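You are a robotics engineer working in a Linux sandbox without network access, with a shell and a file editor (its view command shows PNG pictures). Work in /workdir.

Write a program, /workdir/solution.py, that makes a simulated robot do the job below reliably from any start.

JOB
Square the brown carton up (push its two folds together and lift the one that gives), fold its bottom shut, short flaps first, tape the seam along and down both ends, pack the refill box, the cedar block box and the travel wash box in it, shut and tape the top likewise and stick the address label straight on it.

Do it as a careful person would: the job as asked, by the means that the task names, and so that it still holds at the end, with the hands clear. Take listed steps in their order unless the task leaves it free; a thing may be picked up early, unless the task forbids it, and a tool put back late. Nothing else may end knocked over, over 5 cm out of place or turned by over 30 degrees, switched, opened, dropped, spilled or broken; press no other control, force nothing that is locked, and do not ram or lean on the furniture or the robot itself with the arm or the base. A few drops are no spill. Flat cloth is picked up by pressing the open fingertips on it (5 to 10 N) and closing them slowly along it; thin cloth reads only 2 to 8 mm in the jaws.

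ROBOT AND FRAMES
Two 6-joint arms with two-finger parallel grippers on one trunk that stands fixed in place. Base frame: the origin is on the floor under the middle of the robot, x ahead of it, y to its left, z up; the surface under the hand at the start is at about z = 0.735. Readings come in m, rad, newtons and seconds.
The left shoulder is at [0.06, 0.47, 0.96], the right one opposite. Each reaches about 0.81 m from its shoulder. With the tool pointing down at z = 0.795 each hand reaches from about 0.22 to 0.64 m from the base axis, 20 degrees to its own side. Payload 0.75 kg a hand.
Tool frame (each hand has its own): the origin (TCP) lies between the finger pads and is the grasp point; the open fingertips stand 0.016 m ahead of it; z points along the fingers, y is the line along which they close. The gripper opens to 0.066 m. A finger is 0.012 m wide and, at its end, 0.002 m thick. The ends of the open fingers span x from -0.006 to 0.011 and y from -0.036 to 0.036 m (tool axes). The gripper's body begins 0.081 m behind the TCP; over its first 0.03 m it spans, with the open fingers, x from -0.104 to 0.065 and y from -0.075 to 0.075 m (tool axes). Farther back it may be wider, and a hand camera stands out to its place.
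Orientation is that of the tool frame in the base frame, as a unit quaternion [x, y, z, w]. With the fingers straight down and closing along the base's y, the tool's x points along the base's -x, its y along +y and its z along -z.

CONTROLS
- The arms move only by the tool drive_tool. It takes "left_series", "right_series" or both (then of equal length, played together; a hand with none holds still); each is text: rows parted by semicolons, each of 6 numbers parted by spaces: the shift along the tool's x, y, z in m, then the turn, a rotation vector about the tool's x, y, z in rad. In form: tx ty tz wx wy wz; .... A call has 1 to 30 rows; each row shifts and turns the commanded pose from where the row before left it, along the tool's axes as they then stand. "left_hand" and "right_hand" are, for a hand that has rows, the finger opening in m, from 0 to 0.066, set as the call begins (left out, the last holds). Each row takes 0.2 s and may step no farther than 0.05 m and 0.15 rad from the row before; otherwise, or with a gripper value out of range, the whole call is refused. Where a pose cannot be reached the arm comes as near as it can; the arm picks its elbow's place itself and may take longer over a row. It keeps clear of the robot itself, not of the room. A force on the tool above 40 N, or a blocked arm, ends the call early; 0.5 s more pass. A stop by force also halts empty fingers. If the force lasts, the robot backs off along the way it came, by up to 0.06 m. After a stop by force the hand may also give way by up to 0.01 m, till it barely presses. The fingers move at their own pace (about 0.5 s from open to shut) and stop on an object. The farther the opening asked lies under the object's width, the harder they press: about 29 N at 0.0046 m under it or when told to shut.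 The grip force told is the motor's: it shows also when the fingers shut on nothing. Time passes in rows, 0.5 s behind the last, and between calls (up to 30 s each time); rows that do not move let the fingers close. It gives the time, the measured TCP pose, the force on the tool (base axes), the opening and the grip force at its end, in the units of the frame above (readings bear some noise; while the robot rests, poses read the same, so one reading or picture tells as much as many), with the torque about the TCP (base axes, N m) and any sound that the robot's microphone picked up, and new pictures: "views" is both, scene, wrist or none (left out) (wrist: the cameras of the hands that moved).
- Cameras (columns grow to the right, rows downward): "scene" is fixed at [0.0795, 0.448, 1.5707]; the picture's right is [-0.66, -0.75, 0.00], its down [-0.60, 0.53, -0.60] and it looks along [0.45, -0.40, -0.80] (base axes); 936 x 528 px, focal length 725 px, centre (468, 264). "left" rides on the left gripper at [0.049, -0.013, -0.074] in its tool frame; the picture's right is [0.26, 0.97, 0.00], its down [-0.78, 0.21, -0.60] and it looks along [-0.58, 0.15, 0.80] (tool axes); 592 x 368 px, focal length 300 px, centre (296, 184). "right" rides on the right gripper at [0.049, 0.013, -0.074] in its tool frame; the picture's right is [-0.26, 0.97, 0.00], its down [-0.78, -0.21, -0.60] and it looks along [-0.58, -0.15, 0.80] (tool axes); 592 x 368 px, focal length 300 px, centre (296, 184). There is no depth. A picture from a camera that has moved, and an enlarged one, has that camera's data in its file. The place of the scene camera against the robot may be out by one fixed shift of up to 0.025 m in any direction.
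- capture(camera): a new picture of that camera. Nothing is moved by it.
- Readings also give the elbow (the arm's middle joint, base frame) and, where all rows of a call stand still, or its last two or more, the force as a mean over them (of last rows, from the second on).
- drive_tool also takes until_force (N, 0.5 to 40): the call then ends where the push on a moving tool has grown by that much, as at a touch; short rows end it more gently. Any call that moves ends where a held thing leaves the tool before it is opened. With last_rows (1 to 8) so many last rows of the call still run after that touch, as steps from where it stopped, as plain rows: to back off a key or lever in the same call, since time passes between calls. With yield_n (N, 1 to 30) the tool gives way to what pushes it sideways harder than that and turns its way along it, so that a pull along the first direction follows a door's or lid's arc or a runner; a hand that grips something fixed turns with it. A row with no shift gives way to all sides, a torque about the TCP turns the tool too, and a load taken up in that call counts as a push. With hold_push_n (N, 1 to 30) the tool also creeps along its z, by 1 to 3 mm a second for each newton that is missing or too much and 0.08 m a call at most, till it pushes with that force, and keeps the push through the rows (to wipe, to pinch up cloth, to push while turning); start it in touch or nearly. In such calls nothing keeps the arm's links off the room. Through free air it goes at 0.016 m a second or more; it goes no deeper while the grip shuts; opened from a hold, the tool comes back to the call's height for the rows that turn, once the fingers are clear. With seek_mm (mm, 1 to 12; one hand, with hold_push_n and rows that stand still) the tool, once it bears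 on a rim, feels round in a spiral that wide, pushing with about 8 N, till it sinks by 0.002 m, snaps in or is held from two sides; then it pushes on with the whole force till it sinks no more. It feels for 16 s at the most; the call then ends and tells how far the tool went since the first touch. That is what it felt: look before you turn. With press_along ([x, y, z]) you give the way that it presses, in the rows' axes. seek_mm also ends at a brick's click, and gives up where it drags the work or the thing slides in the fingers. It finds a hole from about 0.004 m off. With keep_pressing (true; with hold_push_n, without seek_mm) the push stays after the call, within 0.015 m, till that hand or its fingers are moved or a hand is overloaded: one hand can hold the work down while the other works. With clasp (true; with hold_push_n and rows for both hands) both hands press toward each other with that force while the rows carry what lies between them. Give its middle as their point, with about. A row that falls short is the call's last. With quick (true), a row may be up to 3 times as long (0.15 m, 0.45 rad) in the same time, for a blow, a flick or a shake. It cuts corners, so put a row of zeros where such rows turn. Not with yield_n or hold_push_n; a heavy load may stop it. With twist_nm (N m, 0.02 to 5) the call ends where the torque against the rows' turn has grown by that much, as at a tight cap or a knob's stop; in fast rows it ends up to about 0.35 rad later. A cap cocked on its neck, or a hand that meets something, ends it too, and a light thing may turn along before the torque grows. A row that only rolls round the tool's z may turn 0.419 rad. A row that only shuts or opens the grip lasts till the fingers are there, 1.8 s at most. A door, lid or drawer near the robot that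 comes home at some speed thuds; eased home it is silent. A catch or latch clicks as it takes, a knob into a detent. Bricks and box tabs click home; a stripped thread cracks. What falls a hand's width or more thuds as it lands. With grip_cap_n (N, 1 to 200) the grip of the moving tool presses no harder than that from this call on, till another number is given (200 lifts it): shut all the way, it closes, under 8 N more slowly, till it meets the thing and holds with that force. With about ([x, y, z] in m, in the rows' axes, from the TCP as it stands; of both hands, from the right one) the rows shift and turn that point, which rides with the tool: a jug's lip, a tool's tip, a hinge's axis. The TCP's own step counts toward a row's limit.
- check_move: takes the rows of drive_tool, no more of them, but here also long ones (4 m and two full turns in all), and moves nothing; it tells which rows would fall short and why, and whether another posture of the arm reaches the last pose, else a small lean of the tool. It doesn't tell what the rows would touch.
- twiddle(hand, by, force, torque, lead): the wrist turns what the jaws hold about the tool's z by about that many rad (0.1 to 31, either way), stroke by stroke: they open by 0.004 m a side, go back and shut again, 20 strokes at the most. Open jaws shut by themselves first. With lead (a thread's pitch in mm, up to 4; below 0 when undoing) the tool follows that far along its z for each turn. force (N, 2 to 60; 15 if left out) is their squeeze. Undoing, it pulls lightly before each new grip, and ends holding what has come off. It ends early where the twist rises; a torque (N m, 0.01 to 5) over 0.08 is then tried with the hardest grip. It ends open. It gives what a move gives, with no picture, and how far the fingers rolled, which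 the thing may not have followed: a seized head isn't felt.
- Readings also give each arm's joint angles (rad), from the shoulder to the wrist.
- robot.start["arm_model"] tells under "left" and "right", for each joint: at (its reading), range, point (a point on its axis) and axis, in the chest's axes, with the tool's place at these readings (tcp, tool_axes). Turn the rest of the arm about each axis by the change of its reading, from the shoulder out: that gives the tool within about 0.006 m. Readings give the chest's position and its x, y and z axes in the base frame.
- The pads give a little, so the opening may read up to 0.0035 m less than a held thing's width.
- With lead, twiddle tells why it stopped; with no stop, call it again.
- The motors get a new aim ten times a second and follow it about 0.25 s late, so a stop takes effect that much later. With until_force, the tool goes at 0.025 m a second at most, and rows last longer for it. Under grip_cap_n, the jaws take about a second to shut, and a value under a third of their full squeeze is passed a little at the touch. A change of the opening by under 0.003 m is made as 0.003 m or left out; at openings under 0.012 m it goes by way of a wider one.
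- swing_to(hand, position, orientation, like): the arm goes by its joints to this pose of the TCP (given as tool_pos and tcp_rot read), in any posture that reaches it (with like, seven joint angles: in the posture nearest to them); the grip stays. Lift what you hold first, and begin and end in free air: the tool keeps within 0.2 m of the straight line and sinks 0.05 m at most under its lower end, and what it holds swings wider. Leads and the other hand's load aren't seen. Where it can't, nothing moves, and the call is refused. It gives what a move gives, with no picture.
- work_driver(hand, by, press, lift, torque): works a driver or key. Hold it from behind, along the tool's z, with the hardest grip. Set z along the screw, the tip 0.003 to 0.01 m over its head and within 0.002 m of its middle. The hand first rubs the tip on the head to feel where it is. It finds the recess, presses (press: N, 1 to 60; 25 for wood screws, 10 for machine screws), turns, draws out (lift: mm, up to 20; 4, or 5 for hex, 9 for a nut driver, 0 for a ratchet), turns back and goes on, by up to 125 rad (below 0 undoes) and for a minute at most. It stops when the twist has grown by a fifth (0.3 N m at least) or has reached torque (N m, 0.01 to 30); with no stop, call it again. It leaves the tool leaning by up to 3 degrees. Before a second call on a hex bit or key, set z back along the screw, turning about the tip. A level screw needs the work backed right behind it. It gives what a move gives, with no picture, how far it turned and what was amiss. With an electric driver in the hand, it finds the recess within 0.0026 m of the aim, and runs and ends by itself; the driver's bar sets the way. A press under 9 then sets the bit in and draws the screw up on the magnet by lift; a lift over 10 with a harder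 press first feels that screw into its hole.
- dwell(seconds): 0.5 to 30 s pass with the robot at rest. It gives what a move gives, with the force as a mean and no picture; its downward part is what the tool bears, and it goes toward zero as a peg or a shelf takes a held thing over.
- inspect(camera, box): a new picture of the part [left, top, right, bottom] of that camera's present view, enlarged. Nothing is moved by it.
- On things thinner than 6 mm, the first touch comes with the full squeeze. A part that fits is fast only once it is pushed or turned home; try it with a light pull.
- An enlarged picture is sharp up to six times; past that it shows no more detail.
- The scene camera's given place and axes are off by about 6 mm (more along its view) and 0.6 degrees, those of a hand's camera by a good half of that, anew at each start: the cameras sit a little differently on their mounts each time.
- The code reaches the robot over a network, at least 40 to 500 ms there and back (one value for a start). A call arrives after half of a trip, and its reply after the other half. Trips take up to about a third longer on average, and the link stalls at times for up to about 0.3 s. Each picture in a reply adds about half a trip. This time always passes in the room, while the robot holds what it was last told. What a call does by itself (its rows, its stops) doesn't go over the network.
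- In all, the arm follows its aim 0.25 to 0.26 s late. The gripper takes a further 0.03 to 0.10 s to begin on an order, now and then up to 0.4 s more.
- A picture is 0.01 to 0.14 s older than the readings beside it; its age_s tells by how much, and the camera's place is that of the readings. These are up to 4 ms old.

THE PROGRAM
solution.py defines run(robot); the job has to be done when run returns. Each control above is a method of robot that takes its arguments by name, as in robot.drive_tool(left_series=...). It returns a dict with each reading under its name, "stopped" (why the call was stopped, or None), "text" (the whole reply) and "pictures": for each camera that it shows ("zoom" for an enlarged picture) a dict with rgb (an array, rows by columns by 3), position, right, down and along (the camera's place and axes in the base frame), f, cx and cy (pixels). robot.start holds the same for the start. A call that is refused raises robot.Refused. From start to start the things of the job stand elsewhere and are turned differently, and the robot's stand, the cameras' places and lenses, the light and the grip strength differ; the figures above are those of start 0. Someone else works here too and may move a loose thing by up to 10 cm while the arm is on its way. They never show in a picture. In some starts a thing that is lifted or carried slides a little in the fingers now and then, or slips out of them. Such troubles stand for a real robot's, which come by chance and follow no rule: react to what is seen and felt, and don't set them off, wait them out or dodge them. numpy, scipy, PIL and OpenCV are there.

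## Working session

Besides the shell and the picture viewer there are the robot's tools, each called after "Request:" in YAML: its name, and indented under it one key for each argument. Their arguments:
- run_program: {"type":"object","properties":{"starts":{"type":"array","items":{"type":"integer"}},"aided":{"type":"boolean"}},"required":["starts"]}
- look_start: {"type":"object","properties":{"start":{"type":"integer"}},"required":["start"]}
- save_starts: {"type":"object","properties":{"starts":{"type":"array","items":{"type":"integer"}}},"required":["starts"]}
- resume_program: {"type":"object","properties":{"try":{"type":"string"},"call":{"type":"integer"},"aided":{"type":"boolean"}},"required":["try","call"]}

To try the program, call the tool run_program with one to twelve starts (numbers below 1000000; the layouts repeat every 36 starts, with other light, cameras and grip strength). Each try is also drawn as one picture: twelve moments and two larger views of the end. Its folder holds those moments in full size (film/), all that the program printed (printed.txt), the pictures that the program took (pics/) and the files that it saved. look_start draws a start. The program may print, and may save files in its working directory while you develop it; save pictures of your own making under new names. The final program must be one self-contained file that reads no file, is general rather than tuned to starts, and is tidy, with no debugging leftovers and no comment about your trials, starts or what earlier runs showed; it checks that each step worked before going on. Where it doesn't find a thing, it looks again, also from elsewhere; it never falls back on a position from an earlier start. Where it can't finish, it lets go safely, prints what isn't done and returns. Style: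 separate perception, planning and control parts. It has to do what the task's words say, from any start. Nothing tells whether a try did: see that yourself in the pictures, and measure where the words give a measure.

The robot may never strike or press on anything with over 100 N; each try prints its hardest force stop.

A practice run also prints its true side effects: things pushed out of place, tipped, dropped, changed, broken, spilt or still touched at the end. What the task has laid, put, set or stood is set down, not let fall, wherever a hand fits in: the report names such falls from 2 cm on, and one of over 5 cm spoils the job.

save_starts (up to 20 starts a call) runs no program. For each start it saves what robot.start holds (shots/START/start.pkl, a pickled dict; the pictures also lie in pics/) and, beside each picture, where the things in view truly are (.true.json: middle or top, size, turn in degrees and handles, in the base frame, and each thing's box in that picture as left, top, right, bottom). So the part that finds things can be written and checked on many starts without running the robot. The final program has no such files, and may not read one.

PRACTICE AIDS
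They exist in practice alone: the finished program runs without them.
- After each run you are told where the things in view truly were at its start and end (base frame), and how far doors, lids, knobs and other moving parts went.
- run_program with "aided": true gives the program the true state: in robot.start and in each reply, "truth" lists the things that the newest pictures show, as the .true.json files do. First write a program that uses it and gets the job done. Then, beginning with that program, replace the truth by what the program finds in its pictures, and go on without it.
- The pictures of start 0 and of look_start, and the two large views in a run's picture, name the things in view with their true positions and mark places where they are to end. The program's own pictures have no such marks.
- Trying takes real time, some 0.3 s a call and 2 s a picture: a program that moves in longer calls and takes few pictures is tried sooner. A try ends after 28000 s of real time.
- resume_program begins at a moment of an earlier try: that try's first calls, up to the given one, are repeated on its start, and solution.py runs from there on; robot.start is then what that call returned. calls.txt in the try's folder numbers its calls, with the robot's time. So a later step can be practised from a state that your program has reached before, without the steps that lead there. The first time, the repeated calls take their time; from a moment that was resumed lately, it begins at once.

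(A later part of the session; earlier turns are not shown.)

```bash
cd /workdir; cat dev/lib.py
```

```text
import numpy as np, json, pickle
from scipy.spatial.transform import Rotation as Rot
np.set_printoptions(precision=4,suppress=True,linewidth=200)
TZ=0.735
A=np.array
def unit(v):
    v=np.asarray(v,float); return v/np.linalg.norm(v)
def Rx(a): c,s=np.cos(a),np.sin(a); return A([[1,0,0],[0,c,-s],[0,s,c]])
def Ry(a): c,s=np.cos(a),np.sin(a); return A([[c,0,s],[0,1,0],[-s,0,c]])
def Rz(a): c,s=np.cos(a),np.sin(a); return A([[c,-s,0],[s,c,0],[0,0,1]])
def rv(v): return Rot.from_rotvec(v).as_matrix()
def logR(R): return Rot.from_matrix(R).as_rotvec()
rad=np.radians; deg=np.degrees
def frame(z,y=None,x=None):
    z=unit(z)
    if y is not None:
        y=np.asarray(y,float); y=unit(y-z*(y@z)); x=np.cross(y,z)
    else:
        x=np.asarray(x,float); x=unit(x-z*(x@z)); y=np.cross(z,x)
    return np.column_stack([x,y,z])
DOWN=np.diag([-1.,1,-1])
SH={'left':A([0.06,0.47,0.96]),'right':A([0.06,-0.47,0.96])}
SG={'left':-1,'right':1}
L1,A1,L2,L3=0.3059,0.1958,0.3,0.1997
QLO=A([-3.054,-1.815,0.035,-3.054,-1.8326,-3.054]); QHI=A([3.054,1.2217,3.1067,3.054,2.199,3.054])
def fk(h,q):
    s=SG[h]; R0=Rz(s*q[0])
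    e=SH[h]+R0@Ry(q[1]+A1)@A([0,0,L1]); R2=R0@Ry(q[1]+q[2]); w=e+R2[:,2]*L2
    R=R2@Rz(s*q[3])@Ry(q[4])@Rz(s*q[5])
    return w+R[:,2]*L3,R,e,w
def ik(h,p,R,flip=False):
    s=SG[h]; d=p-R[:,2]*L3-SH[h]; az=np.arctan2(d[1],d[0]); r=np.hypot(d[0],d[1]); D=np.hypot(r,d[2])
    c=(D*D-L1*L1-L2*L2)/(2*L1*L2)
    if abs(c)>1: return None
    b=np.arccos(c); a=np.arctan2(r,d[2])-np.arctan2(L2*np.sin(b),L1+L2*c)
    q1=a-A1; q2=b+A1
    M=(Rz(az)@Ry(q1+q2)).T@R
    q4=np.arccos(np.clip(M[2,2],-1,1)); q3=np.arctan2(M[1,2],M[0,2]); q5=np.arctan2(M[2,1],-M[2,0])
    if flip:
        q4=-q4; q3=(q3+2*np.pi)%(2*np.pi)-np.pi; q5=(q5+2*np.pi)%(2*np.pi)-np.pi
    return A([s*az,q1,q2,s*q3,q4,s*q5])
def proj(p,X):
    d=np.asarray(X,float)-p['position']; z=d@p['along']
    return np.stack([p['cx']+p['f']*(d@p['right'])/z,p['cy']+p['f']*(d@p['down'])/z],-1)
def ray(p,uv):
    uv=np.asarray(uv,float)
    return p['along']+np.multiply.outer((uv[...,0]-p['cx'])/p['f'],p['right'])+np.multiply.outer((uv[...,1]-p['cy'])/p['f'],p['down'])
def onz(p,uv,z):
    d=ray(p,uv); return p['position']+d*((z-p['position'][2])/d[...,2])[...,None]
def loadpic(f):
    from PIL import Image
    p={k:(A(v) if isinstance(v,list) else v) for k,v in json.load(open(f[:-4]+'.json')).items()}
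    p['rgb']=A(Image.open(f).convert('RGB')); return p
H=('left','right')
KQ=A([78,400,160,80,110,20.])
FRIC=A([4.5,12.5,8,2.8,2.2,4.5])*1e-3
def sag(h,q):
    reach=L1*np.sin(q[1]+A1)+L2*np.sin(q[1]+q[2])
    return A([0,15+52*(reach-0.45),8,0,4,0])*1e-3
def ikn(h,p,R,near):
    best=None
    for fl in (False,True):
        q=ik(h,p,R,fl)
        if q is None: raise ValueError(f'unreachable {h} {p}')
        if best is None or np.abs(q-near)[3:].sum()<np.abs(best-near)[3:].sum(): best=q
    return best
def jac(h,q):
    p,R,_,_=fk(h,q); J=np.zeros((6,6))
    for j in range(6):
        d=q.copy(); d[j]+=1e-5; p2,R2,_,_=fk(h,d); J[:,j]=np.r_[p2-p,logR(R2@R.T)]/1e-5
    return J
class Bot:
    def __init__(s,robot,state=None):
        s.robot=robot; s.r=dict(robot.start); s.truth={}; s.n=0; s.take(robot.start)
        s.scene=(robot.start.get('pictures') or {}).get('scene')
        s.aim={}; s.cmd={}; s.dir={}; s.bias={}; s.qa={}; s.hist={}; s.load={h:np.zeros(3) for h in H}; s.pay={h:(0,np.zeros(3),np.zeros(3)) for h in H}; s.x={}
        if state:
            f,n=state; st=pickle.load(open(f'/workdir/runs/{f}/hist.pkl','rb')); s.hist={k:v for k,v in st.items() if k<=n}
            s.n=n; s.aim,s.cmd,s.dir,s.bias,s.qa,s.truth,r,s.scene,s.load=st[n][:9]; s.r=dict(r,**s.r)
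            if len(st[n])>9: s.pay,s.x=st[n][9:]
            return
        for h in H:
            p,_=s.pose(h); q=s.qm(h,s.q(h)); s.cmd[h]=(fk(h,q-sag(h,q)*0.8)[0],DOWN); s.aim[h]=s.pose(h); s.qa[h]=q
            s.dir[h]=np.zeros(6); s.bias[h]=np.zeros(6)
    def save(s):
        import copy
        sc=s.scene and {k:v for k,v in s.scene.items() if k!='rgb'}
        s.hist[s.n]=copy.deepcopy((s.aim,s.cmd,s.dir,s.bias,s.qa,s.truth,{k:v for k,v in s.r.items() if k not in('pictures','text','truth','arm_model')},sc,s.load,s.pay,s.x))
        pickle.dump(s.hist,open('hist.pkl','wb'))
    def take(s,r):
        s.r.update(r)
        for t in r.get('truth') or []: s.truth[t['name'].replace('brown carton','c')]=dict(t,at=s.n)
        return r
    def call(s,name,**k):
        s.n+=1
        r=s.take(getattr(s.robot,name)(**k)); s.save()
        for l in r['text'].split('\n'):
            if 'sound' in l or 'heard' in l or 'reach' in l: print('   !!',s.n,l)
        return r
    def pose(s,h): return A(s.r[h+'_tool_pos']),Rot.from_quat(s.r[h+'_tcp_rot']).as_matrix()
    def q(s,h): return np.delete(A(s.r[h+'_joint angles']),2)
    def qm(s,h,near=None): return ikn(h,*s.pose(h),s.q(h))
    def force(s,h): return A(s.r[h+'_wrist_force'])
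    def rep(s,h,tag=''):
        p,R=s.pose(h); cp,cR=s.aim[h]
        print(f"#{s.n} {tag} {h[0]} p{np.round(p,3)} e{np.round((p-cp)*1000).astype(int)} er{np.round(deg(logR(R@cR.T)),1)} F{np.round(s.force(h)).astype(int)} T{A(s.r[h+'_ft_torque'])} w{s.r[h+'_grip_width']} g{s.r[h+'_grasp_force']:.0f} {'STOP' if s.r['stopped'] else ''}")
    def comp(s,h,q,d,F=None):
        F=s.load[h] if F is None else F
        R=fk(h,q)[1]; wt,com,pt=s.pay[h]
        W=np.r_[F+wt*Z,np.cross(R@pt,F)+np.cross(R@com,wt*Z)]
        return fk(h,q+FRIC*d-sag(h,q)+s.bias[h]+(jac(h,q).T@W/KQ if W.any() else 0))[:2]
    def swing(s,h,p,R,flip=False):
        q=ik(h,A(p,float),R,flip); d=np.sign(q-s.q(h)); cp,cR=s.comp(h,q,d)
        r=s.call('swing_to',hand=h,position=[float(x) for x in cp],orientation=Rot.from_matrix(cR).as_quat().tolist(),like=[float(x) for x in np.insert(q,2,0)])
        s.cmd[h]=(cp,cR); s.aim[h]=(A(p,float),R); s.qa[h]=q; s.dir[h]=d; s.save(); return r
    def go(s,left=None,right=None,v=0.03,w=0.12,lg=None,rg=None,views='none',hold=0,lF=None,rF=None,**k):
        """left/right: lists of (p,R) waypoints, equal length"""
        way={h:([x] if isinstance(x,tuple) else x) for h,x in (('left',left),('right',right)) if x is not None}
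        cur={h:s.aim[h] for h in way}; seq={h:[] for h in way}
        for i in range(len(next(iter(way.values())))):
            n=1
            for h in way:
                p,R=way[h][i]; n=max(n,np.linalg.norm(p-cur[h][0])/v,np.linalg.norm(logR(cur[h][1].T@R))/w)
            n=int(np.ceil(n-1e-6))
            for h in way:
                p,R=way[h][i]; p0,R0=cur[h]; om=logR(R0.T@R)
                seq[h]+=[(p0+(p-p0)*j/n,R0@rv(om*j/n)) for j in range(1,n+1)]
                cur[h]=(A(p,float),R)
        plan={}
        for h in way:
            seq[h]+=[seq[h][-1]]*hold
            q0,d=s.qa[h],s.dir[h]; plan[h]=[]
            F0=s.load[h]; F1={'left':lF,'right':rF}[h]; F1=F0 if F1 is None else A(F1,float); s.load[h]=F1
            for i,(p,R) in enumerate(seq[h]):
                q=ikn(h,p,R,q0)
                if (q<QLO).any() or (q>QHI).any() or np.abs(q-q0).max()>0.6: raise ValueError(f'limit {h} {p} {q} {q0}')
                d=np.clip(d+np.clip((q-q0)/0.002,-1,1),-1,1); q0=q
                plan[h].append(((p,R),q,d,s.comp(h,q,d,F0+(F1-F0)*(i+1)/len(seq[h]))))
        N=len(next(iter(seq.values())))
        for a in range(0,N,30):
            kw=dict(k); old={}
            for h in way:
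                p0,R0=s.cmd[h]; rows=[]; old[h]=[(s.aim[h],s.qa[h],s.dir[h],s.cmd[h])]+plan[h][a:a+30]
                for _,_,_,(p,R) in plan[h][a:a+30]:
                    if np.linalg.norm(p-p0)>0.049 or np.linalg.norm(logR(R0.T@R))>0.149: print('LONG ROW',np.linalg.norm(p-p0),np.linalg.norm(logR(R0.T@R)))
                    rows.append(' '.join('%.6f'%x for x in np.r_[R0.T@(p-p0),logR(R0.T@R)])); p0,R0=p,R
                kw[h+'_series']='; '.join(rows); s.aim[h],s.qa[h],s.dir[h],s.cmd[h]=old[h][-1]
            if lg is not None: kw['left_hand']=lg
            if rg is not None: kw['right_hand']=rg
            r=s.call('drive_tool',views=views if a+30>=N else 'none',**kw)
            if 'out of reach' in r['text']:
                print(r['text'][:900])
                for h in way:
                    if h+' hand out of reach' in r['text']: s.cmd[h]=s.pose(h); s.aim[h]=s.pose(h); s.qa[h]=s.qm(h); s.dir[h]=np.zeros(6)
                s.save()
            if r['stopped']:
                import re
                if 'as was asked' not in r['stopped']: print('STOP',r['stopped'])
                m=re.search(r'row (\d+)',r['stopped']); i=int(m.group(1)) if m else len(old[h])-1
                for h in way:
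                    (pa,Ra),(pb,Rb)=old[h][i-1][3],old[h][i][3]; pm=s.pose(h)[0]; L=np.linalg.norm(pb-pa)
                    s.cmd[h]=(pa+(pb-pa)*((pm-pa)@(pb-pa))/L**2 if L>1e-5 else pb,Rb)
                    if 'now the measured' in r['text']: s.cmd[h]=s.pose(h)
                    s.aim[h]=(pm,old[h][i][0][1]); s.qa[h]=ikn(h,*s.aim[h],s.q(h)); s.dir[h]=np.zeros(6); s.load[h]=np.zeros(3)
                s.save()
                break
        return r
    def settle(s,h,n=2,tol=0.0015):
        for i in range(n):
            if np.linalg.norm(s.pose(h)[0]-s.aim[h][0])<tol: break
            e=s.qa[h]-s.qm(h); big=np.abs(e)>0.002; same=np.sign(e)*s.dir[h]>0.5
            s.bias[h]=s.bias[h]+np.clip(np.where(big,e*np.where(same,0.9,0.6),0),-0.03,0.03)
            s.dir[h]=np.where(big,np.sign(e),s.dir[h])
            s.mv(h,s.aim[h])
    def mv(s,h,way,g=None,F=None,**k):
        return s.go(**{h:way,h[0]+'g':g,h[0]+'F':F},**k)
    def by(s,h,d,**k):
        return s.mv(h,(s.aim[h][0]+d,s.aim[h][1]),**k)
    def zoom(s,X,radius,cam='scene'):
        p=s.scene
        c=proj(p,X); m=radius*p['f']/((A(X)-p['position'])@p['along'])
        b=[max(0,c[0]-m*1.3),max(0,c[1]-m*.75),min(935,c[0]+m*1.3),min(527,c[1]+m*.75)]
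        return s.call('inspect',camera=cam,box=[int(x) for x in b])
import builtins
_log=open('log.txt','w') if 'runs' in __import__('os').getcwd() else None
def print(*a,**k):
    builtins.print(*a,**k,file=_log,flush=True)
def cstate(b,tag=''):
    now=b.n; o=[]
    for n,t in b.truth.items():
        if t['at']!=now: continue
        if n=='c': o.append(f"C{t['centre']} y{t['yaw']} t{t['tilt']}")
        elif n.startswith('c ') and 'now' in t and abs(t['now'])>0.3: o.append(''.join(w[0] for w in n.split()[1:])+f"={t['now']:.1f}")
    print(f'  #{b.n}',tag,' '.join(sorted(o)))
def snap(b,tag=''):
    r=b.call('capture',camera='scene'); b.scene=r['pictures']['scene']; cstate(b,tag); return r
Z=A([0,0,1.]); X=A([1.,0,0]); Y=A([0,1.,0])
if _log is None: print=builtins.print

def tool(inw,th): return frame(inw*np.sin(rad(th))-Z*np.cos(rad(th)),x=-inw*np.cos(rad(th))-Z*np.sin(rad(th)))
def at(tip,R): return (tip-R[:,2]*0.016,R)
def gstate(b,tag='',h='right'):
    g=b.truth['red tape gun']
    if g['at']!=b.n: print('  gun not seen'); return
    p,R=b.pose(h)
    print(f"  #{b.n} {tag} gun c{g['centre']} y{g['yaw']} t{g['tilt']} | tool: c{np.round(R.T@(A(g['centre'])-p),3)} h{np.round(R.T@(A(g['handles'][0])-p),3)}")

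ROLLER=A([0.1415,-0.051,0]); BLADE=A([0.130,-0.0265,0])
def gun_in_tool(b,h='right'):
    g=b.truth['red tape gun']; p,R=b.pose(h); c=R.T@(A(g['centre'])-p); hd=R.T@(A(g['handles'][0])-p)
    gy=A([0,-1.,0]); gx=c-hd; gx[1]=0; gx=unit(gx)
    Rg=np.column_stack([gx,gy,np.cross(gx,gy)]); c[1]=-0.017
    b.x['gun']=(c,Rg); b.pay[h]=(5.0,c+Rg@A([0.01,0,0]),c+Rg@ROLLER); b.save()
    print('  gun in tool',c,'theta',deg(np.arctan2(gx[2],gx[0])))
def gpose(b,roller,u,gam):
    c,Rg=b.x['gun']; g=rad(gam); gx=-Z*np.cos(g)+u*np.sin(g); gy=-u*np.cos(g)-Z*np.sin(g)
    R=np.column_stack([gx,gy,np.cross(gx,gy)])@Rg.T
    return (roller-R@(c+Rg@ROLLER),R)
def rollerpos(b,h='right'):
    c,Rg=b.x['gun']; p,R=b.pose(h); return p+R@(c+Rg@ROLLER)
def pickgun(b):
    g=b.truth['red tape gun']; c=A(g['centre']); ex=Rz(rad(g['yaw']))@X; ey=np.cross(Z,ex); th=35
    z=-Z*np.cos(rad(th))+ex*np.sin(rad(th)); R=frame(z,x=ex); p=c-0.058*ex-0.017*ey+0.008*z
    b.swing('right',p+0.09*Z,R); b.settle('right'); b.mv('right',(p,R),g=0.055,v=0.02); b.settle('right')
    b.mv('right',(p,R),g=0.0,hold=5); b.x['pick']=(p,R)
    b.pay['right']=(5.0,R.T@(c+0.01*ex-p),np.zeros(3))
    b.mv('right',(p+0.2*Z,R),v=0.02,hold=5,views='scene'); b.rep('right'); gstate(b); gun_in_tool(b)
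def look(b,h,X,radius):
    cam={'left':(A([0.049,-0.013,-0.074]),A([0.26,0.97,0]),A([-0.78,0.21,-0.60]),A([-0.58,0.15,0.80])),'right':(A([0.049,0.013,-0.074]),A([-0.26,0.97,0]),A([-0.78,-0.21,-0.60]),A([-0.58,-0.15,0.80]))}[h]
    p,R=b.pose(h); P=dict(position=p+R@cam[0],right=R@cam[1],down=R@cam[2],along=R@cam[3],f=300,cx=296,cy=184)
    c=proj(P,X); m=radius*300/((A(X)-P['position'])@P['along'])
    return b.call('inspect',camera=h,box=[int(x) for x in (max(0,c[0]-m*1.25),max(0,c[1]-m*.78),min(591,c[0]+m*1.25),min(367,c[1]+m*.78))])
def chis(inw,th,xdir):
    """closed fingers as chisel pointing down and towards inw; tool x near xdir"""
    s=np.cross(Z,inw); return frame(inw*np.sin(rad(th))-Z*np.cos(rad(th)),x=s*np.sign(s@xdir))
def tip(b,h):
    p,R=b.pose(h); return p+0.016*R[:,2]
def jpath(b,h,way,flip=False):
    q0=b.qa[h]; out=[]
    for p,R in ([way] if isinstance(way,tuple) else way):
        q=ik(h,A(p,float),R,flip)
        if q is None or (q<QLO).any() or (q>QHI).any(): raise ValueError(f'jm {h} {p} {q}')
        n=max(1,int(np.ceil(np.abs(q-q0).max()/0.01))); last=fk(h,q0)[:2]; ql=q0
        for j in range(1,n+1):
            qq=q0+(q-q0)*j/n; c=fk(h,qq)[:2]
            if j==n or np.linalg.norm(c[0]-last[0])>0.026 or np.linalg.norm(logR(last[1].T@c[1]))>0.095 or np.abs(qq-ql).max()>0.12: out.append(c); last=c; ql=qq
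        q0=q
    return out
def jm(b,h,way,g=None,flip=False,**k): return b.mv(h,jpath(b,h,way,flip),g=g,v=0.04,w=0.13,**k)
CAMS={'left':(A([0.049,-0.013,-0.074]),A([0.26,0.97,0]),A([-0.78,0.21,-0.60]),A([-0.58,0.15,0.80])),'right':(A([0.049,0.013,-0.074]),A([-0.26,0.97,0]),A([-0.78,-0.21,-0.60]),A([-0.58,-0.15,0.80]))}
def campose(h,eye,target,up=Z,v=90):
    c,r,d,a=CAMS[h]; w=unit(a+d*(v-184)/300); R=frame(A(target)-eye,x=up)@frame(w,x=-d).T
    return (A(eye)-R@c,R)
def gtrue(b,C,ex,zt):
    g=b.truth['red tape gun']; u=-ex; ey=np.cross(Z,ex); d=A(g['centre'])-A(g['handles'][0])
    ga=np.arctan2(d@u,-d[2])+np.arctan2(0.017,0.0935); ro=np.arcsin(d@ey/0.0935)
    gx=unit((-Z*np.cos(ga)+u*np.sin(ga))*np.cos(ro)+ey*np.sin(ro)); gy=-u*np.cos(ga)-Z*np.sin(ga)
    r=A(g['centre'])+0.1415*gx-0.051*gy-C
    return f"true gam {deg(ga):.1f} roll {deg(ro):.1f} roller {np.round([r@ex,r@ey,r[2]-zt],4)} seen {g['at']==b.n}"
def push(b,h):
    """force that the hand's working point puts on its surroundings, from the joints' deflection"""
    q=b.qa[h]; J=jac(h,q); R=fk(h,q)[1]; r=R@b.pay[h][2]
    Jp=J[:3]+np.cross(J[3:].T,r).T; M=Jp.T/KQ[:,None]/FRIC[:,None]
    return b.load[h]+np.linalg.lstsq(M,(q-b.qm(h))/FRIC,rcond=None)[0]
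```

```bash
cd /workdir; cat dev/steps.py
```

```text
from lib import *
def square(b,amax=142):
    c=b.truth['c']; C=A(c['centre']); C[2]=TZ; ex=Rz(rad(c['yaw']))@X
    Rr=chis(-ex,25,-X); o=ex*np.cos(rad(25))-Z*np.sin(rad(25))
    L=lambda x,z,th=25: at(C+x*ex+z*Z,chis(ex,th,-X)); R=lambda x,z: at(C+x*ex+z*Z-0.033*o,Rr)
    b.swing('left',*L(-0.128,0.06)); b.swing('right',*R(0.274,0.06))
    b.go(L(-0.128,0.015),R(0.274,0.015),lg=0,rg=0.066); b.settle('left'); b.settle('right')
    b.go(L(-0.128,-0.002),R(0.274,-0.001),v=0.005)
    rt=lambda: tip(b,'right')+0.033*o
    zl=tip(b,'left')[2]-TZ; zr=rt()[2]-TZ; print('touch',zl,zr,b.force('left')[2],b.force('right')[2])
    b.go(L(-0.126,zl+0.0025),R(0.272,zr+0.008),v=0.005); b.settle('left',tol=0.0007); b.settle('right',tol=0.0007)
    b.go(L(-0.112,zl+0.0025),R(0.260,zr+0.008),v=0.005)
    b.go(b.aim['left'],b.aim['right'],lF=10*ex,rF=-10*ex,hold=3)
    gap=lambda: (rt()-tip(b,'left'))@ex
    print('z',tip(b,'left')[2]-TZ-zl,rt()[2]-TZ-zr,gap())
    b.go(b.aim['left'],R(0.257,zr+0.048),v=0.005)
    for F in (14,18,22,25):
        d=unit(ex+0.11*Z)
        b.go(b.aim['left'],b.aim['right'],lF=F*d,rF=-F*d,hold=6); snap(b,f"F{F} {b.force('left')@ex:.0f} {b.force('right')@ex:.0f} gap {gap():.4f}")
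        if b.truth['c left wall']['now']>8: break
    else: return False
    rtip=lambda a,hx: (hx+0.15*np.cos(rad(a)),zr+0.003+0.15*np.sin(rad(a)))
    def step(al,F,P=0):
        ls,rs=[],[]
        for a in al:
            hx=0.26-0.15*max(np.cos(rad(a)),0)
            ls.append(L(hx-0.222,zl+0.0025,max(25,a-48))); rs.append(R(*rtip(a,hx)))
        d=unit((0.22+0.15*np.cos(rad(a)))*ex+0.15*np.sin(rad(a))*Z)
        b.go(ls,rs,lF=F*d,rF=-F*d-P*Z,v=0.012); b.rep('left',a); b.rep('right'); snap(b)
    step([20,25,30],11); step(range(35,61,5),9); step(range(65,86,5),6); step([90,96],5,7)
    b.mv('left',[L(-0.01,0.02,48),L(-0.09,0.1,40),L(-0.2,0.25,25)],F=0*Z); snap(b)
    for al,F in ((range(100,121,5),-3*ex-8*Z),(list(range(125,amax,5))+[amax],-1*ex-5*Z)):
        b.mv('right',[R(*rtip(a,0.26)) for a in al],F=F,v=0.01); b.rep('right',al[-1]); snap(b)
    b.mv('right',[R(*(A(rtip(a,0.26))+[0.0,0.005])) for a in range(amax,84,-5)],F=0*Z,v=0.01)
    b.by('right',0.08*Z+0.05*ex); snap(b)
    return True

def pinch_pose(Hh,ex,pitch,eta=28,depth=0.022,back=0):
    a0=np.cross(Z,ex); a=a0*np.cos(rad(pitch))-Z*np.sin(rad(pitch)); e=rad(eta)
    z=np.cos(e)*a+np.sin(e)*ex; R=frame(z,x=-np.cos(e)*ex+np.sin(e)*a)
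    return (Hh-a*(0.075-depth)-z*back,R)
def standing(b):
    """centre on the table, long axis (towards right wall), cross axis (towards the far side)"""
    c=b.truth['c']; ex=Rz(rad(c['yaw']))@X; C=(A(c['centre'])+A(b.truth['c back wall']['centre']))/2; C[2]=TZ
    return C,ex,np.cross(Z,ex)
def arc(hinge,inw,r,a,off=0.003):
    a=rad(a); return hinge+r*(Z*np.cos(a)+inw*np.sin(a))+off*(Z*np.sin(a)-inw*np.cos(a))
def flap_pinch(hinge,inw,a,xdir,eta=0,depth=0.022,back=0):
    """pinch on a flap folded inward by a; the tool leans by eta towards xdir (its +x side)"""
    f=Z*np.cos(rad(a))+inw*np.sin(rad(a)); s=np.cross(Z,inw); s=s*np.sign(s@xdir)
    z=-f*np.cos(rad(eta))-s*np.sin(rad(eta))
    return (hinge+f*(0.075-depth)-z*back,frame(z,x=s))
def lean(inw,th,side,eta):
    """closing axis in the plane of inw and Z, leaning outward by th and towards side (tool +x) by eta"""
    R=chis(inw,th,side); return R@Ry(-rad(eta))
def short_flaps(b,C,ex,zh,amax=122,xs=None):
    ey=np.cross(Z,ex); inw={'left':ex,'right':-ex}; w=0.04
    def P(h,r,a,off,th):
        o=inw[h]*np.cos(rad(th))+Z*np.sin(rad(th))
        return at(arc(C-inw[h]*0.1115+zh*Z,inw[h],r,a,off)+w/2*o,lean(inw[h],th,-ey*SG[h],ETA[h]))
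    ETA={'left':0,'right':np.interp(ex[0],[0.5,0.8],[0,10])}
    for h in H: jm(b,h,P(h,0.15,0,0.015,0))
    b.go(P('left',0.10,0,0.015,0),P('right',0.10,0,0.015,0),lg=w,rg=w)
    b.go(P('left',0.052,0,0.015,0),P('right',0.052,0,0.015,0))
    for h in H: b.settle(h)
    r=lambda a: np.interp(a,[0,70,110],[0.052,0.052,0.043]); th=lambda a: np.interp(a,[10,100],[0,48])
    for al in ((0,10,20),(30,40,50),(60,70,80,90),(100,110),(amax,)):
        F=np.interp(al[-1],[0,60],[2,5]); n=lambda h: F*(inw[h]*np.cos(rad(al[-1]))-Z*np.sin(rad(al[-1])))
        b.go(*[[P(h,r(a),a,0.002,th(a)) for a in al] for h in H],v=0.01,lF=n('left'),rF=n('right'))
        b.rep('left',al[-1]); b.rep('right'); snap(b)
        if b.truth['c left wall']['now']<70: return False
    b.go(*[[P(h,0.045,a,0.008,48) for a in (100,80,60)]+[P(h,0.09,0,0.02,30)] for h in H],v=0.015,lF=0*Z,rF=0*Z); snap(b)
    return True
def squeeze(b,C,ex,zh,depth=0.035,w=0.016):
    ey=np.cross(Z,ex); inw={'left':ex,'right':-ex}; ETA={'left':0,'right':8}
    def P(h,x,z): return at(C-inw[h]*(0.1115-x)+(zh+z)*Z+0.012*ey,lean(inw[h],0,-ey*SG[h],ETA[h]))
    b.go(*[P(h,0.0,0.085) for h in H],lg=0.066,rg=0.066)
    b.go(*[P(h,0.007,0.045) for h in H])
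    for h in H: b.settle(h)
    b.go(*[P(h,0.007,-depth) for h in H],v=0.012); snap(b)
    b.go(*[b.aim[h] for h in H],lg=w,rg=w,hold=4); b.rep('left',w); b.rep('right'); b.call('dwell',seconds=1); snap(b)
    b.go(*[b.aim[h] for h in H],lg=0.066,rg=0.066,hold=2)
    b.go(*[P(h,0.007,0.085) for h in H],v=0.02); snap(b)
def end_pinch(C,ex,zh,side,a,eta=70,back=0,over=0.021,r=0.05):
    ey=np.cross(Z,ex); f=Z*np.cos(rad(a))-side*ey*np.sin(rad(a)); e=rad(eta)
    z=np.sin(e)*ex-np.cos(e)*f
    return at(C+side*0.0765*ey+zh*Z-(0.11-over)*ex+r*f-back*z,frame(z,x=f))
def crease(b,C,ex,zh,side,amax=76):
    P=lambda a,back=0: end_pinch(C,ex,zh,side,a,back=back)
    b.mv('left',P(0,0.05),g=0.04); b.settle('left'); b.mv('left',P(0),v=0.02); b.mv('left',P(0),g=0,hold=4); snap(b)
    b.mv('left',[P(a) for a in (10,20,30,40)],w=0.08); b.rep('left'); snap(b)
    b.mv('left',[P(a) for a in (50,60,70,amax)],w=0.08,hold=8); b.rep('left'); snap(b)
    b.mv('left',[P(a) for a in (65,55,45)],w=0.08); b.mv('left',P(45),g=0.025,hold=2); b.mv('left',P(45,0.06)); snap(b)
def press_pose(C,ex,z,s,eta=30):
    return at(C+z*Z+s*ex,lean(-np.cross(Z,ex),0,-ex,eta))
def side_hold(C,ex,z,s=0.02,y=0.058,th=45):
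    ey=np.cross(Z,ex); return at(C+s*ex+y*ey+z*Z,frame(-ey*np.sin(rad(th))-Z*np.cos(rad(th)),x=Z))
def takegun(b):
    g=b.truth['red tape gun']; c=A(g['centre']); gx=Rz(rad(g['yaw']))@X; gy=np.cross(Z,gx); th=35
    z=-Z*np.cos(rad(th))+gx*np.sin(rad(th)); R=frame(z,x=gx); p=c-0.058*gx-0.017*gy+0.008*z
    jm(b,'right',(p+0.25*Z,R))
    b.mv('right',(p+0.09*Z,R),g=0.055); b.settle('right')
    b.mv('right',(p,R),v=0.02); b.settle('right')
    b.mv('right',(p,R),g=0.0,hold=5); b.x['pick']=(p,R)
    b.pay['right']=(5.0,R.T@(c+0.01*gx-p),np.zeros(3))
    b.mv('right',[(p+0.04*Z,R),(p+0.3*Z-0.05*Y,R)],v=0.02,hold=5,views='scene'); b.rep('right'); gstate(b); gun_in_tool(b)
def putgun(b):
    p,R=b.x['pick']
    jm(b,'right',[(p+0.33*Z-0.04*Y,R)]); b.mv('right',[(p+0.09*Z-0.02*Y,R),(p+0.05*Z,R)],v=0.02); b.settle('right')
    b.pay['right']=(2.0,)+b.pay['right'][1:]
    b.mv('right',(p,R),v=0.008)
    b.pay['right']=(0,np.zeros(3),np.zeros(3))
    b.mv('right',(p,R),g=0.055,hold=3); b.mv('right',[(p+0.06*Z-0.01*Y,R),(p+0.3*Z-0.04*Y,R)]); snap(b); print(b.truth['red tape gun'])
def tape(b,C,ex,zt):
    u=-ex; ey=np.cross(Z,ex); B=A([u,ey,Z])
    G=lambda s,z,g: gpose(b,C+s*ex+(zt+z)*Z,u,g)
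    def est(): r=rollerpos(b)-C; return A([r@ex,r@ey,r[2]-zt])
    def mv(s,z,g,see=False,v=0.008,**k):
        r=b.mv('right',G(s,z,g),v=v,w=0.06,**k); n=r['text'].count('rip,')+('rip' in ''.join(l for l in r['text'].split('\n') if 'heard' in l))
        if see: b.zoom(C+(zt+0.05)*Z,0.3)
        print(b.n,f'{s:.3f} {z:.3f} {g:.0f} est',np.round(est()*1000).astype(int),'P',np.round(B@push(b,'right')),'F',np.round(-B@b.force('right')),gtrue(b,C,ex,zt) if see else ''); return n
    jm(b,"right",[G(0.13,0.08,10),G(0.15,0.03,20)]); b.settle("right"); mv(0.15,-0.045,32,True,v=0.02)
    s=0.12; mv(s,-0.045,32,F=4*u)
    while s>0.085:
        s-=0.005
        if mv(s,-0.045,32): break
    s-=0.006; mv(s,-0.045,32,True); s0=est()[0]
    for z in np.r_[-0.025,-0.005,0.005:0.05:0.005]:
        mv(s,z,32)
        if est()[0]<s0-0.01: break
    s=est()[0]+0.005; mv(s,z,25,True,F=0*u); z0=z
    while z>z0-0.06:
        z-=0.005
        if mv(s,z,25): break
    z=z0-0.042; mv(s,z,25,True)
    mv(0.065,z,18,F=2*u); mv(0.045,z,10,True)
    b.by('left',0.03*Z-0.03*ex,F=0*Z,v=0.015)
    jm(b,'left',[side_hold(C,ex,zt+0.04,-0.05,0.09),side_hold(C,ex,zt+0.02)]); b.settle('left')
    b.mv('left',side_hold(C,ex,zt+0.004),v=0.01); b.mv('left',side_hold(C,ex,zt+0.004),F=-15*Z,hold=2); snap(b)
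    for s,dz,g in ((0.02,0,0),(-0.005,0.003,-10),(-0.03,0.005,-20),(-0.055,0.007,-30),(-0.075,0.007,-33)): mv(s,z+dz,g,g==-33)
    z+=0.007; top=est()[2]
    while s>-0.15:
        s-=0.008; mv(s,z,-33)
        if est()[2]<top-0.008: break
    mv(s-0.003,z-0.003,-48,True,F=0*u); z-=0.003
    b.mv('left',[side_hold(C,ex,zt+0.02),side_hold(C,ex,zt+0.015,0.02,0.0)],F=0*Z); b.settle('left')
    b.mv('left',side_hold(C,ex,zt+0.004,0.02,0.0),v=0.01); b.mv('left',b.aim['left'],F=-22*Z,hold=2); snap(b)
    s+=0.02; s1=s+0.05
    while s<s1:
        s+=0.007
        if mv(s,z,-52): break
    mv(s+0.004,z,-52,True)
    for dz in (0.015,0.03,0.045,0.06): mv(s+0.004,z-dz,-55,dz in (0.03,0.06))
    for s,g in ((-0.12,-48),(-0.14,-40),(-0.16,-32),(-0.18,-25)): mv(s,z-0.05,g,v=0.012)
    b.mv('right',[G(-0.18,0.05,-10),G(-0.02,0.13,0)],v=0.02); snap(b)
def cpose(b,tag=''):
    o=[]
    for n in ('c','c back wall','c left wall','c right wall','c front top flap','c back top flap','c front bottom flap','c back bottom flap'):
        t=b.truth.get(n)
        if t and t['at']==b.n: o.append(''.join(w[0] for w in n.split())+str(t['centre']))
    print('    ',tag,' '.join(o))
def flip(b,C,ex,C2,ex2,sgn=1,F=12,h0=0.12,pitch={'left':10,'right':10},r0={'left':88,'right':-92},turn=183):
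    def P(h,t,z,a,out=0.0):
        e=Rz(t*np.arctan2(np.cross(ex,ex2)[2],ex@ex2))@ex; ey=np.cross(Z,e); c=C+(C2-C)*t+z*Z
        n=ey*SG[h]; p=rad(pitch[h])
        return at(c-(0.078+out)*n,frame(n*np.cos(p)-Z*np.sin(p),x=-Z)@Rz(SG[h]*sgn*rad(a+r0[h])))
    if b is None: return P
    ey=np.cross(Z,ex); ey2=np.cross(Z,ex2); h1=0.2095-h0
    jm(b,'left',P('left',0,h0+0.14,0,0.05),g=0.0); jm(b,'right',P('right',0,h0+0.2,0,0.02),g=0.0,flip=True); snap(b)
    b.go(*[P(h,0,h0,0,0.015) for h in H]); [b.settle(h) for h in H]
    b.go(*[P(h,0,h0,0) for h in H],v=0.008); b.go(*[P(h,0,h0,0) for h in H],lF=-F*ey,rF=F*ey,hold=4); pass
    b.go(*[P(h,0,0.2,0) for h in H],v=0.02); pass
    for al in np.linspace(0,turn,19)[1:].reshape(3,6):
        b.go(*[[P(h,a/turn,0.2,a) for a in al] for h in H],w=0.12,lF=-F*ey2,rF=F*ey2)
    b.go(*[P(h,1,h1+0.02,turn) for h in H],v=0.02); snap(b); cpose(b)
    b.go(*[P(h,1,h1-0.014,turn) for h in H],v=0.008,lF=-6*ey2,rF=6*ey2); snap(b); cpose(b)
    b.go(*[P(h,1,h1-0.012,turn,0.005) for h in H],lF=0*Z,rF=0*Z,hold=2); b.go(*[[P(h,1,h1+0.03,turn,0.015),P(h,1,0.3,turn,0.03)] for h in H]); snap(b); cpose(b)
def upright(b):
    C,ex,ey=standing(b); return C,-ex,-ey

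def ok(h,p,R,m=0.012):
    if np.linalg.norm(p-R[:,2]*L3-SH[h])>0.605-m: return False
    q=ik(h,p,R); return q is not None and (q>QLO+0.1).all() and (q<QHI-0.1).all() and q[4]>0.25
def box_grasp(c,a,th,ph,off):
    R=tool(a,th)@Rx(rad(ph)); p=A([c[0],c[1],TZ+0.014+0.012*abs(np.sin(rad(ph)))])-off*a
    return at(p,R)
def grab(b,h,name,th0,off):
    t=b.truth[name]; c=A(t['centre']); best=None
    for sg in (1,-1):
        a=sg*Rz(rad(t['yaw']))@X
        for th in np.r_[th0,-15:51:5]:
            for ph in range(-20,21,5):
                p,R=box_grasp(c,a,th,ph,off); cost=abs(th-th0)+2*abs(ph)
                if ok(h,p,R) and ok(h,p+0.07*Z,R,0.004):
                    cost+=abs(ik(h,p,R)[5])
                    if best is None or cost<best[0]: best=(cost,th,ph,p,R)
    _,th,ph,p,R=best; print('grab',name,th,ph)
    jm(b,h,(p+0.07*Z,R),g=0.066); b.settle(h); b.mv(h,(p,R),v=0.02); b.settle(h); b.mv(h,(p,R),g=0,hold=4); b.rep(h)
    b.mv(h,(p+0.07*Z,R),v=0.02); return th,ph
def boxes(b,C,ex):
    ey=np.cross(Z,ex)
    for n in ('refill box','cedar block box','travel wash box'):
        t=b.truth[n]; d=A(t['centre'])-C
        if t['at']==b.n: print('    ',n,np.round([d@ex,d@ey,d[2]],3),t['yaw']-round(deg(np.arctan2(ex[1],ex[0]))),t['tilt'])
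def insert(b,h,th,sr,zfloor,w,psi=-31,th_in=12):
    C,ex,ey=upright(b)
    def P(ps,th,s,z):
        R=tool(Rz(rad(ps))@ex,th); return (C+s*ex+z*Z+R[:,2]*0.091,R)   # z: height of the rail's middle
    sg=np.sign(psi); zr=lambda tipz,th: tipz+0.107*np.cos(rad(th)); tm=max(th,th_in); sm=max(sr,-0.02)
    jm(b,h,[(lambda p,R:(p-0.04*ex+0.17*ey,R))(*P(40*sg,th_in,-0.02,0.385)),P(40*sg,th_in,-0.02,0.385)])
    b.mv(h,P(40*sg,th_in,-0.02,0.24)); b.settle(h); b.call('capture',camera=h)
    r=b.mv(h,P(40*sg,th_in,-0.02,0.197),v=0.01,until_force=8); b.rep(h,'rail')
    if r['stopped']: return False
    b.mv(h,P(psi,tm,sm,0.197),w=0.06)
    r=b.mv(h,P(psi,tm,sm,max(0.16,zr(zfloor+0.03,tm))),v=0.01,until_force=8); b.rep(h,'d405')
    if r['stopped']: return False
    b.mv(h,P(psi,th,sr,zr(zfloor+0.03,th)),v=0.01,w=0.06)
    r=b.mv(h,P(psi,th,sr,zr(zfloor+0.012,th)),v=0.005); b.rep(h,'down'); snap(b); boxes(b,C,ex)
    b.mv(h,b.aim[h],g=w+0.012,hold=2)
    b.mv(h,[P(psi,th,sr,zr(zfloor+0.05,th)),P(psi,tm,sm,0.2),P(psi,tm,sm,0.36)],v=0.015); b.call('capture',camera=h)
    b.by(h,0.2*Y-0.05*X); snap(b); boxes(b,*upright(b)[:2]); return True
def stage(b,h,name,spot,th):
    a=unit((spot-SH[h])*[1,1,0]); p,R=box_grasp(spot,a,th,0,0)
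    b.by(h,0.05*Z-0.06*unit((b.aim[h][0]-SH[h])*[1,1,0])); jm(b,h,(p+0.08*Z,R)); b.mv(h,(p,R),v=0.01); b.mv(h,(p,R),g=0.066,hold=2); b.mv(h,(p+0.12*Z,R)); snap(b); print(b.truth[name])

def long_flaps(b,C,ex,zh,get):
    b.mv('right',(A([0.36,-0.30,1.08]),b.aim['right'][1]))
    b.by('left',-0.06*ex+0.08*Z)
    p,R=end_pinch(C,ex,zh,-1,0,back=0.07)
    jm(b,'left',[(p+0.14*Z,R),(p,R)])
    crease(b,C,ex,zh,-1)
    C,ex,ey=get(b)
    jm(b,'left',end_pinch(C,ex,zh,1,0,back=0.07))
    crease(b,C,ex,zh,1)
    C,ex,ey=get(b); b.x['carton']=(C,ex)
    b.by('left',0.05*Z,g=0.066)
    R=lambda eta: frame(np.sin(rad(eta))*ex-np.cos(rad(eta))*Z,x=ex)
    b.mv('left',[at(C+(zh+0.09)*Z-0.12*ex,R(45)),at(C+(zh+0.07)*Z-0.02*ex,R(35))]); b.settle('left')
    b.mv('left',at(C+(zh+0.02)*Z-0.02*ex,R(35)),v=0.015,F=-6*Z); snap(b)
    b.mv('left',at(C+(zh+0.007)*Z-0.02*ex,R(35)),v=0.01,F=-16*Z); b.rep('left'); snap(b)
def hold_R(ex,eta=35): return frame(np.sin(rad(eta))*ex-np.cos(rad(eta))*Z,x=ex)
def capture(b,C,ex,zh):
    ey=np.cross(Z,ex); R=hold_R(ex)
    def Rp(a,r=0.048,th=None):
        th=np.interp(a,[30,85],[35,15]) if th is None else th
        return at(arc(C-0.075*ey+0.055*ex+zh*Z,ey,r,a,0.003),lean(ey,th,-ex,-12))
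    L=lambda y,z: at(C+(zh+z)*Z-0.025*ex+y*ey,R)
    b.by('left',0.05*Z,g=0.066)
    b.mv('left',[at(C+(zh+0.1)*Z-0.12*ex,hold_R(ex,45)),L(0.016,0.08)],w=0.1)
    p,Rr=Rp(10); jm(b,'right',[(p+0.12*Z,Rr),(p+0.01*Z,Rr)],g=0.0)
    for h in H: b.settle(h)
    b.go(L(0.016,0.07),Rp(25)); snap(b)
    b.go([L(0.016,0.06),L(0.016,0.048)],[Rp(42),Rp(55)],v=0.01,lF=-2*Z,rF=-3*Z+1*ey); snap(b)
    b.go([L(0.013,0.035),L(0.01,0.02)],[Rp(70),Rp(80)],v=0.01,lF=-6*Z,rF=-7*Z); snap(b)
    b.go(L(0.005,0.007),Rp(86),v=0.01,lF=-10*Z,rF=-8*Z); snap(b)
    b.go(L(0.003,0.007),(Rp(86)[0]+0.02*Z,Rp(86)[1]),v=0.01,lF=-16*Z,rF=0*Z); b.by('right',0.12*Z-0.05*ey); b.rep('left'); snap(b)
```

```bash
cd /workdir; ls runs | tr '\n' ' '; ls runs/069_start26 runs/069_start26/pics | head -60; cat last.sh; cat tmp/sheet.py; cat shots/26/pics/000_left.json; cat shots/26/pics/000_scene.true.json | head -c 3500
```

```text
002_start1 004_start5 005_start2 005_start4 006_start12 007_start26 008_start26 008_start3 009_start26 010_start26 011_start26 012_start26 013_start26 014_start26 015_start26 016_start26 017_start26 018_start26 019_start26 020_start26 021_start26 022_start26 023_start26 024_start26 025_start26 026_start26 027_start26 028_start26 029_start26 030_start26 031_start26 032_start26 033_start26 034_start26 035_start26 036_start26 037_start26 038_start26 039_start26 040_start26 041_start26 042_start26 043_start26 044_start26 045_start26 046_start26 047_start26 048_start26 049_start26 050_start26 051_start26 052_start26 053_start26 054_start26 055_start26 056_start26 057_start26 058_start26 059_start26 060_start26 061_start26 062_start26 063_start26 064_start26 065_start26 066_start26 067_start26 068_start26 069_start26 070_start26 071_start26 072_start26 073_start26 074_start26 075_start26 076_start26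 runs/069_start26:
calls.txt
film
film.png
hist.pkl
log.txt
pics
printed.txt
solution.py

runs/069_start26/pics:
426_scene.json
426_scene.png
436_scene.json
436_scene.png
438_scene.json
438_scene.png
440_scene.json
440_scene.png
442_scene.json
442_scene.png
444_scene.json
444_scene.png
446_scene.json
446_scene.png
451_scene.json
451_scene.png
454_scene.json
454_scene.png
457_scene.json
457_scene.png
465_scene.json
465_scene.png
467_scene.json
467_scene.png
469_scene.json
469_scene.png
473_scene.json
473_scene.png
480_scene.json
480_scene.png
482_scene.json
482_scene.png
484_scene.json
484_scene.png
488_scene.json
488_scene.png
#!/bin/bash
# prints log of the newest run, builds tmp/s1.png from the pictures taken after the resume point
d=$(ls -d runs/* | tail -1); echo $d; cut -c1-${W:-190} $d/log.txt; tail -1 $d/calls.txt
f=$(ls $d/pics/*.png | grep -E "_(${CAM:-scene|zoom|left|right})" | grep -v /000_ | tail -n +${FROM:-2} | tail -${N:-16})
[ -n "$f" ] && python3 tmp/sheet.py tmp/s1.png ${1:-3} ${2:-624} $f
import sys
from PIL import Image, ImageDraw
def sheet(files,out,cols=3,w=624,labels=None):
    ims=[Image.open(f).convert('RGB') for f in files]
    h=max(int(im.height*w/im.width) for im in ims)
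    rows=(len(ims)+cols-1)//cols
    S=Image.new('RGB',(cols*w,rows*h))
    for i,im in enumerate(ims):
        t=im.resize((w,int(im.height*w/im.width)),Image.LANCZOS)
        d=ImageDraw.Draw(t); d.text((4,4),labels[i] if labels else files[i][-28:],fill=(255,255,0))
        S.paste(t,((i%cols)*w,(i//cols)*h))
    S.save(out)
if __name__=='__main__':
    out=sys.argv[1]; cols=int(sys.argv[2]); w=int(sys.argv[3])
    sheet(sys.argv[4:],out,cols,w)
{"position": [0.361, 0.3737, 1.0893], "right": [-0.2561, 0.9666, 0.0083], "down": [0.7868, 0.2034, 0.5827], "along": [0.5616, 0.1557, -0.8127], "f": 299.6, "cx": 296.0, "cy": 184.0, "age_s": 0.039}{"time_s": 0.0, "things": [{"name": "brown carton", "centre": [0.435, 0.12, 0.737], "size": [0.22, 0.131, 0.004], "yaw": -90.0, "tilt": 0, "foot_top_z": [0.735, 0.738]}, {"name": "refill box", "centre": [0.344, 0.383, 0.755], "size": [0.105, 0.046, 0.04], "yaw": -164.0, "tilt": 0, "foot_top_z": [0.735, 0.775], "box": [314, 376, 375, 442]}, {"name": "brown carton inside", "top": [0.375, 0.12, 0.813], "size": [0.208, 0.138], "yaw": -90.0}, {"name": "cedar block box", "centre": [0.652, 0.31, 0.75], "size": [0.08, 0.05, 0.03], "yaw": 152.0, "tilt": 0, "foot_top_z": [0.735, 0.765], "box": [301, 224, 335, 269]}, {"name": "travel wash box", "centre": [0.649, 0.154, 0.752], "size": [0.09, 0.044, 0.035], "yaw": -96.0, "tilt": 0, "foot_top_z": [0.735, 0.77], "box": [367, 193, 420, 235]}, {"name": "address label", "centre": [0.565, -0.275, 0.81], "size": [0.076, 0.114, 0.0], "yaw": -90.0, "tilt": 0, "foot_top_z": [0.809, 0.811], "box": [582, 116, 647, 178]}, {"name": "brown carton back bottom flap", "centre": [0.331, -0.03, 0.746], "handles": [[0.301, -0.066, 0.746]], "moves": "turns", "axis": [0.0, -1.0, 0.0], "pivot": [0.369, -0.03, 0.746], "now":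 0.0, "shut_open": [90.0, 0.0], "box": [495, 279, 617, 360]}, {"name": "brown carton back wall", "centre": [0.435, -0.03, 0.746], "moves": "turns", "axis": [-1.0, 0.0, 0.0], "pivot": [0.435, -0.14, 0.744], "now": 178.0, "shut_open": [90.0, 0.0], "box": [461, 216, 594, 325]}, {"name": "brown carton front bottom flap", "centre": [0.331, 0.12, 0.737], "handles": [[0.301, 0.156, 0.737]], "moves": "turns", "axis": [0.0, 1.0, 0.0], "pivot": [0.369, 0.12, 0.737], "now": 0.0, "shut_open": [90.0, 0.0], "box": [426, 324, 545, 398]}, {"name": "brown carton left bottom flap", "centre": [0.335, 0.155, 0.743], "handles": [[0.305, 0.131, 0.744]], "moves": "turns", "axis": [0.0, -1.0, 0.03], "pivot": [0.373, 0.155, 0.743], "now": 0.0, "shut_open": [90.0, 0.0], "box": [419, 323, 510, 395]}, {"name": "brown carton back top flap", "centre": [0.539, -0.03, 0.746], "handles": [[0.569, -0.03, 0.746]], "moves": "turns", "axis": [0.0, 1.0, 0.0], "pivot": [0.501, -0.03, 0.746], "now": 0.0, "shut_open": [90.0, 0.0], "box": [446, 186, 563, 263]}, {"name": "brown carton left wall", "centre": [0.435, 0.155, 0.743], "moves": "turns", "axis": [-1.0, 0.0, 0.0], "pivot": [0.435, 0.08, 0.744], "now": 2.0, "shut_open": [90.0, 0.0], "box": [390, 265, 492, 359]}, {"name": "red tape gun", "centre": [0.383, -0.316, 0.764], "size": [0.307, 0.125, 0.058], "yaw": -70.0, "tilt": 0, "foot_top_z": [0.735, 0.793], "handles": [[0.335, -0.234, 0.764]], "box": [654, 179, 755, 235]}, {"name": "brown carton left top flap", "centre": [0.535, 0.155, 0.743], "handles": [[0.565, 0.155, 0.743]], "moves": "turns", "axis": [0.0, 1.0, -0.03], "pivot": [0.497, 0.155, 0.743], "now": 0.0, "shut_open": [90.0, 0.0], "box": [376, 233, 461, 299]}, {"name": "brown carton front top flap", "centre": [0.539, 0.12, 0.737], "handles": [[0.569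, 0.12, 0.737]], "moves": "turns", "axis": [0.0, -1.0, 0.0], "pivot": [0.501, 0.12, 0.737], "now": 0.0, "shut_open": [90.0, 0.0], "box": [375, 231, 463, 295]}, {"name": "label feeder", "centre": [0.591, -0.275, 0.772], "size": [0.12, 0.118, 0.075], "yaw": -90.0, "tilt": 0, "foot_top_z": [0.735, 0.81], "box": [562, 102, 647, 186]}]}
```

```bash
cd /workdir; python3 tmp/sheet.py tmp/s1.png 3 624 shots/26/pics/000_scene.png shots/26/pics/000_left.png shots/26/pics/000_right.png runs/069_start26/pics/426_scene.png runs/069_start26/pics/457_scene.png runs/069_start26/pics/488_scene.png shots/5/pics/000_scene.png shots/5/pics/000_left.png shots/5/pics/000_right.png && echo ok
```

```text
ok
```

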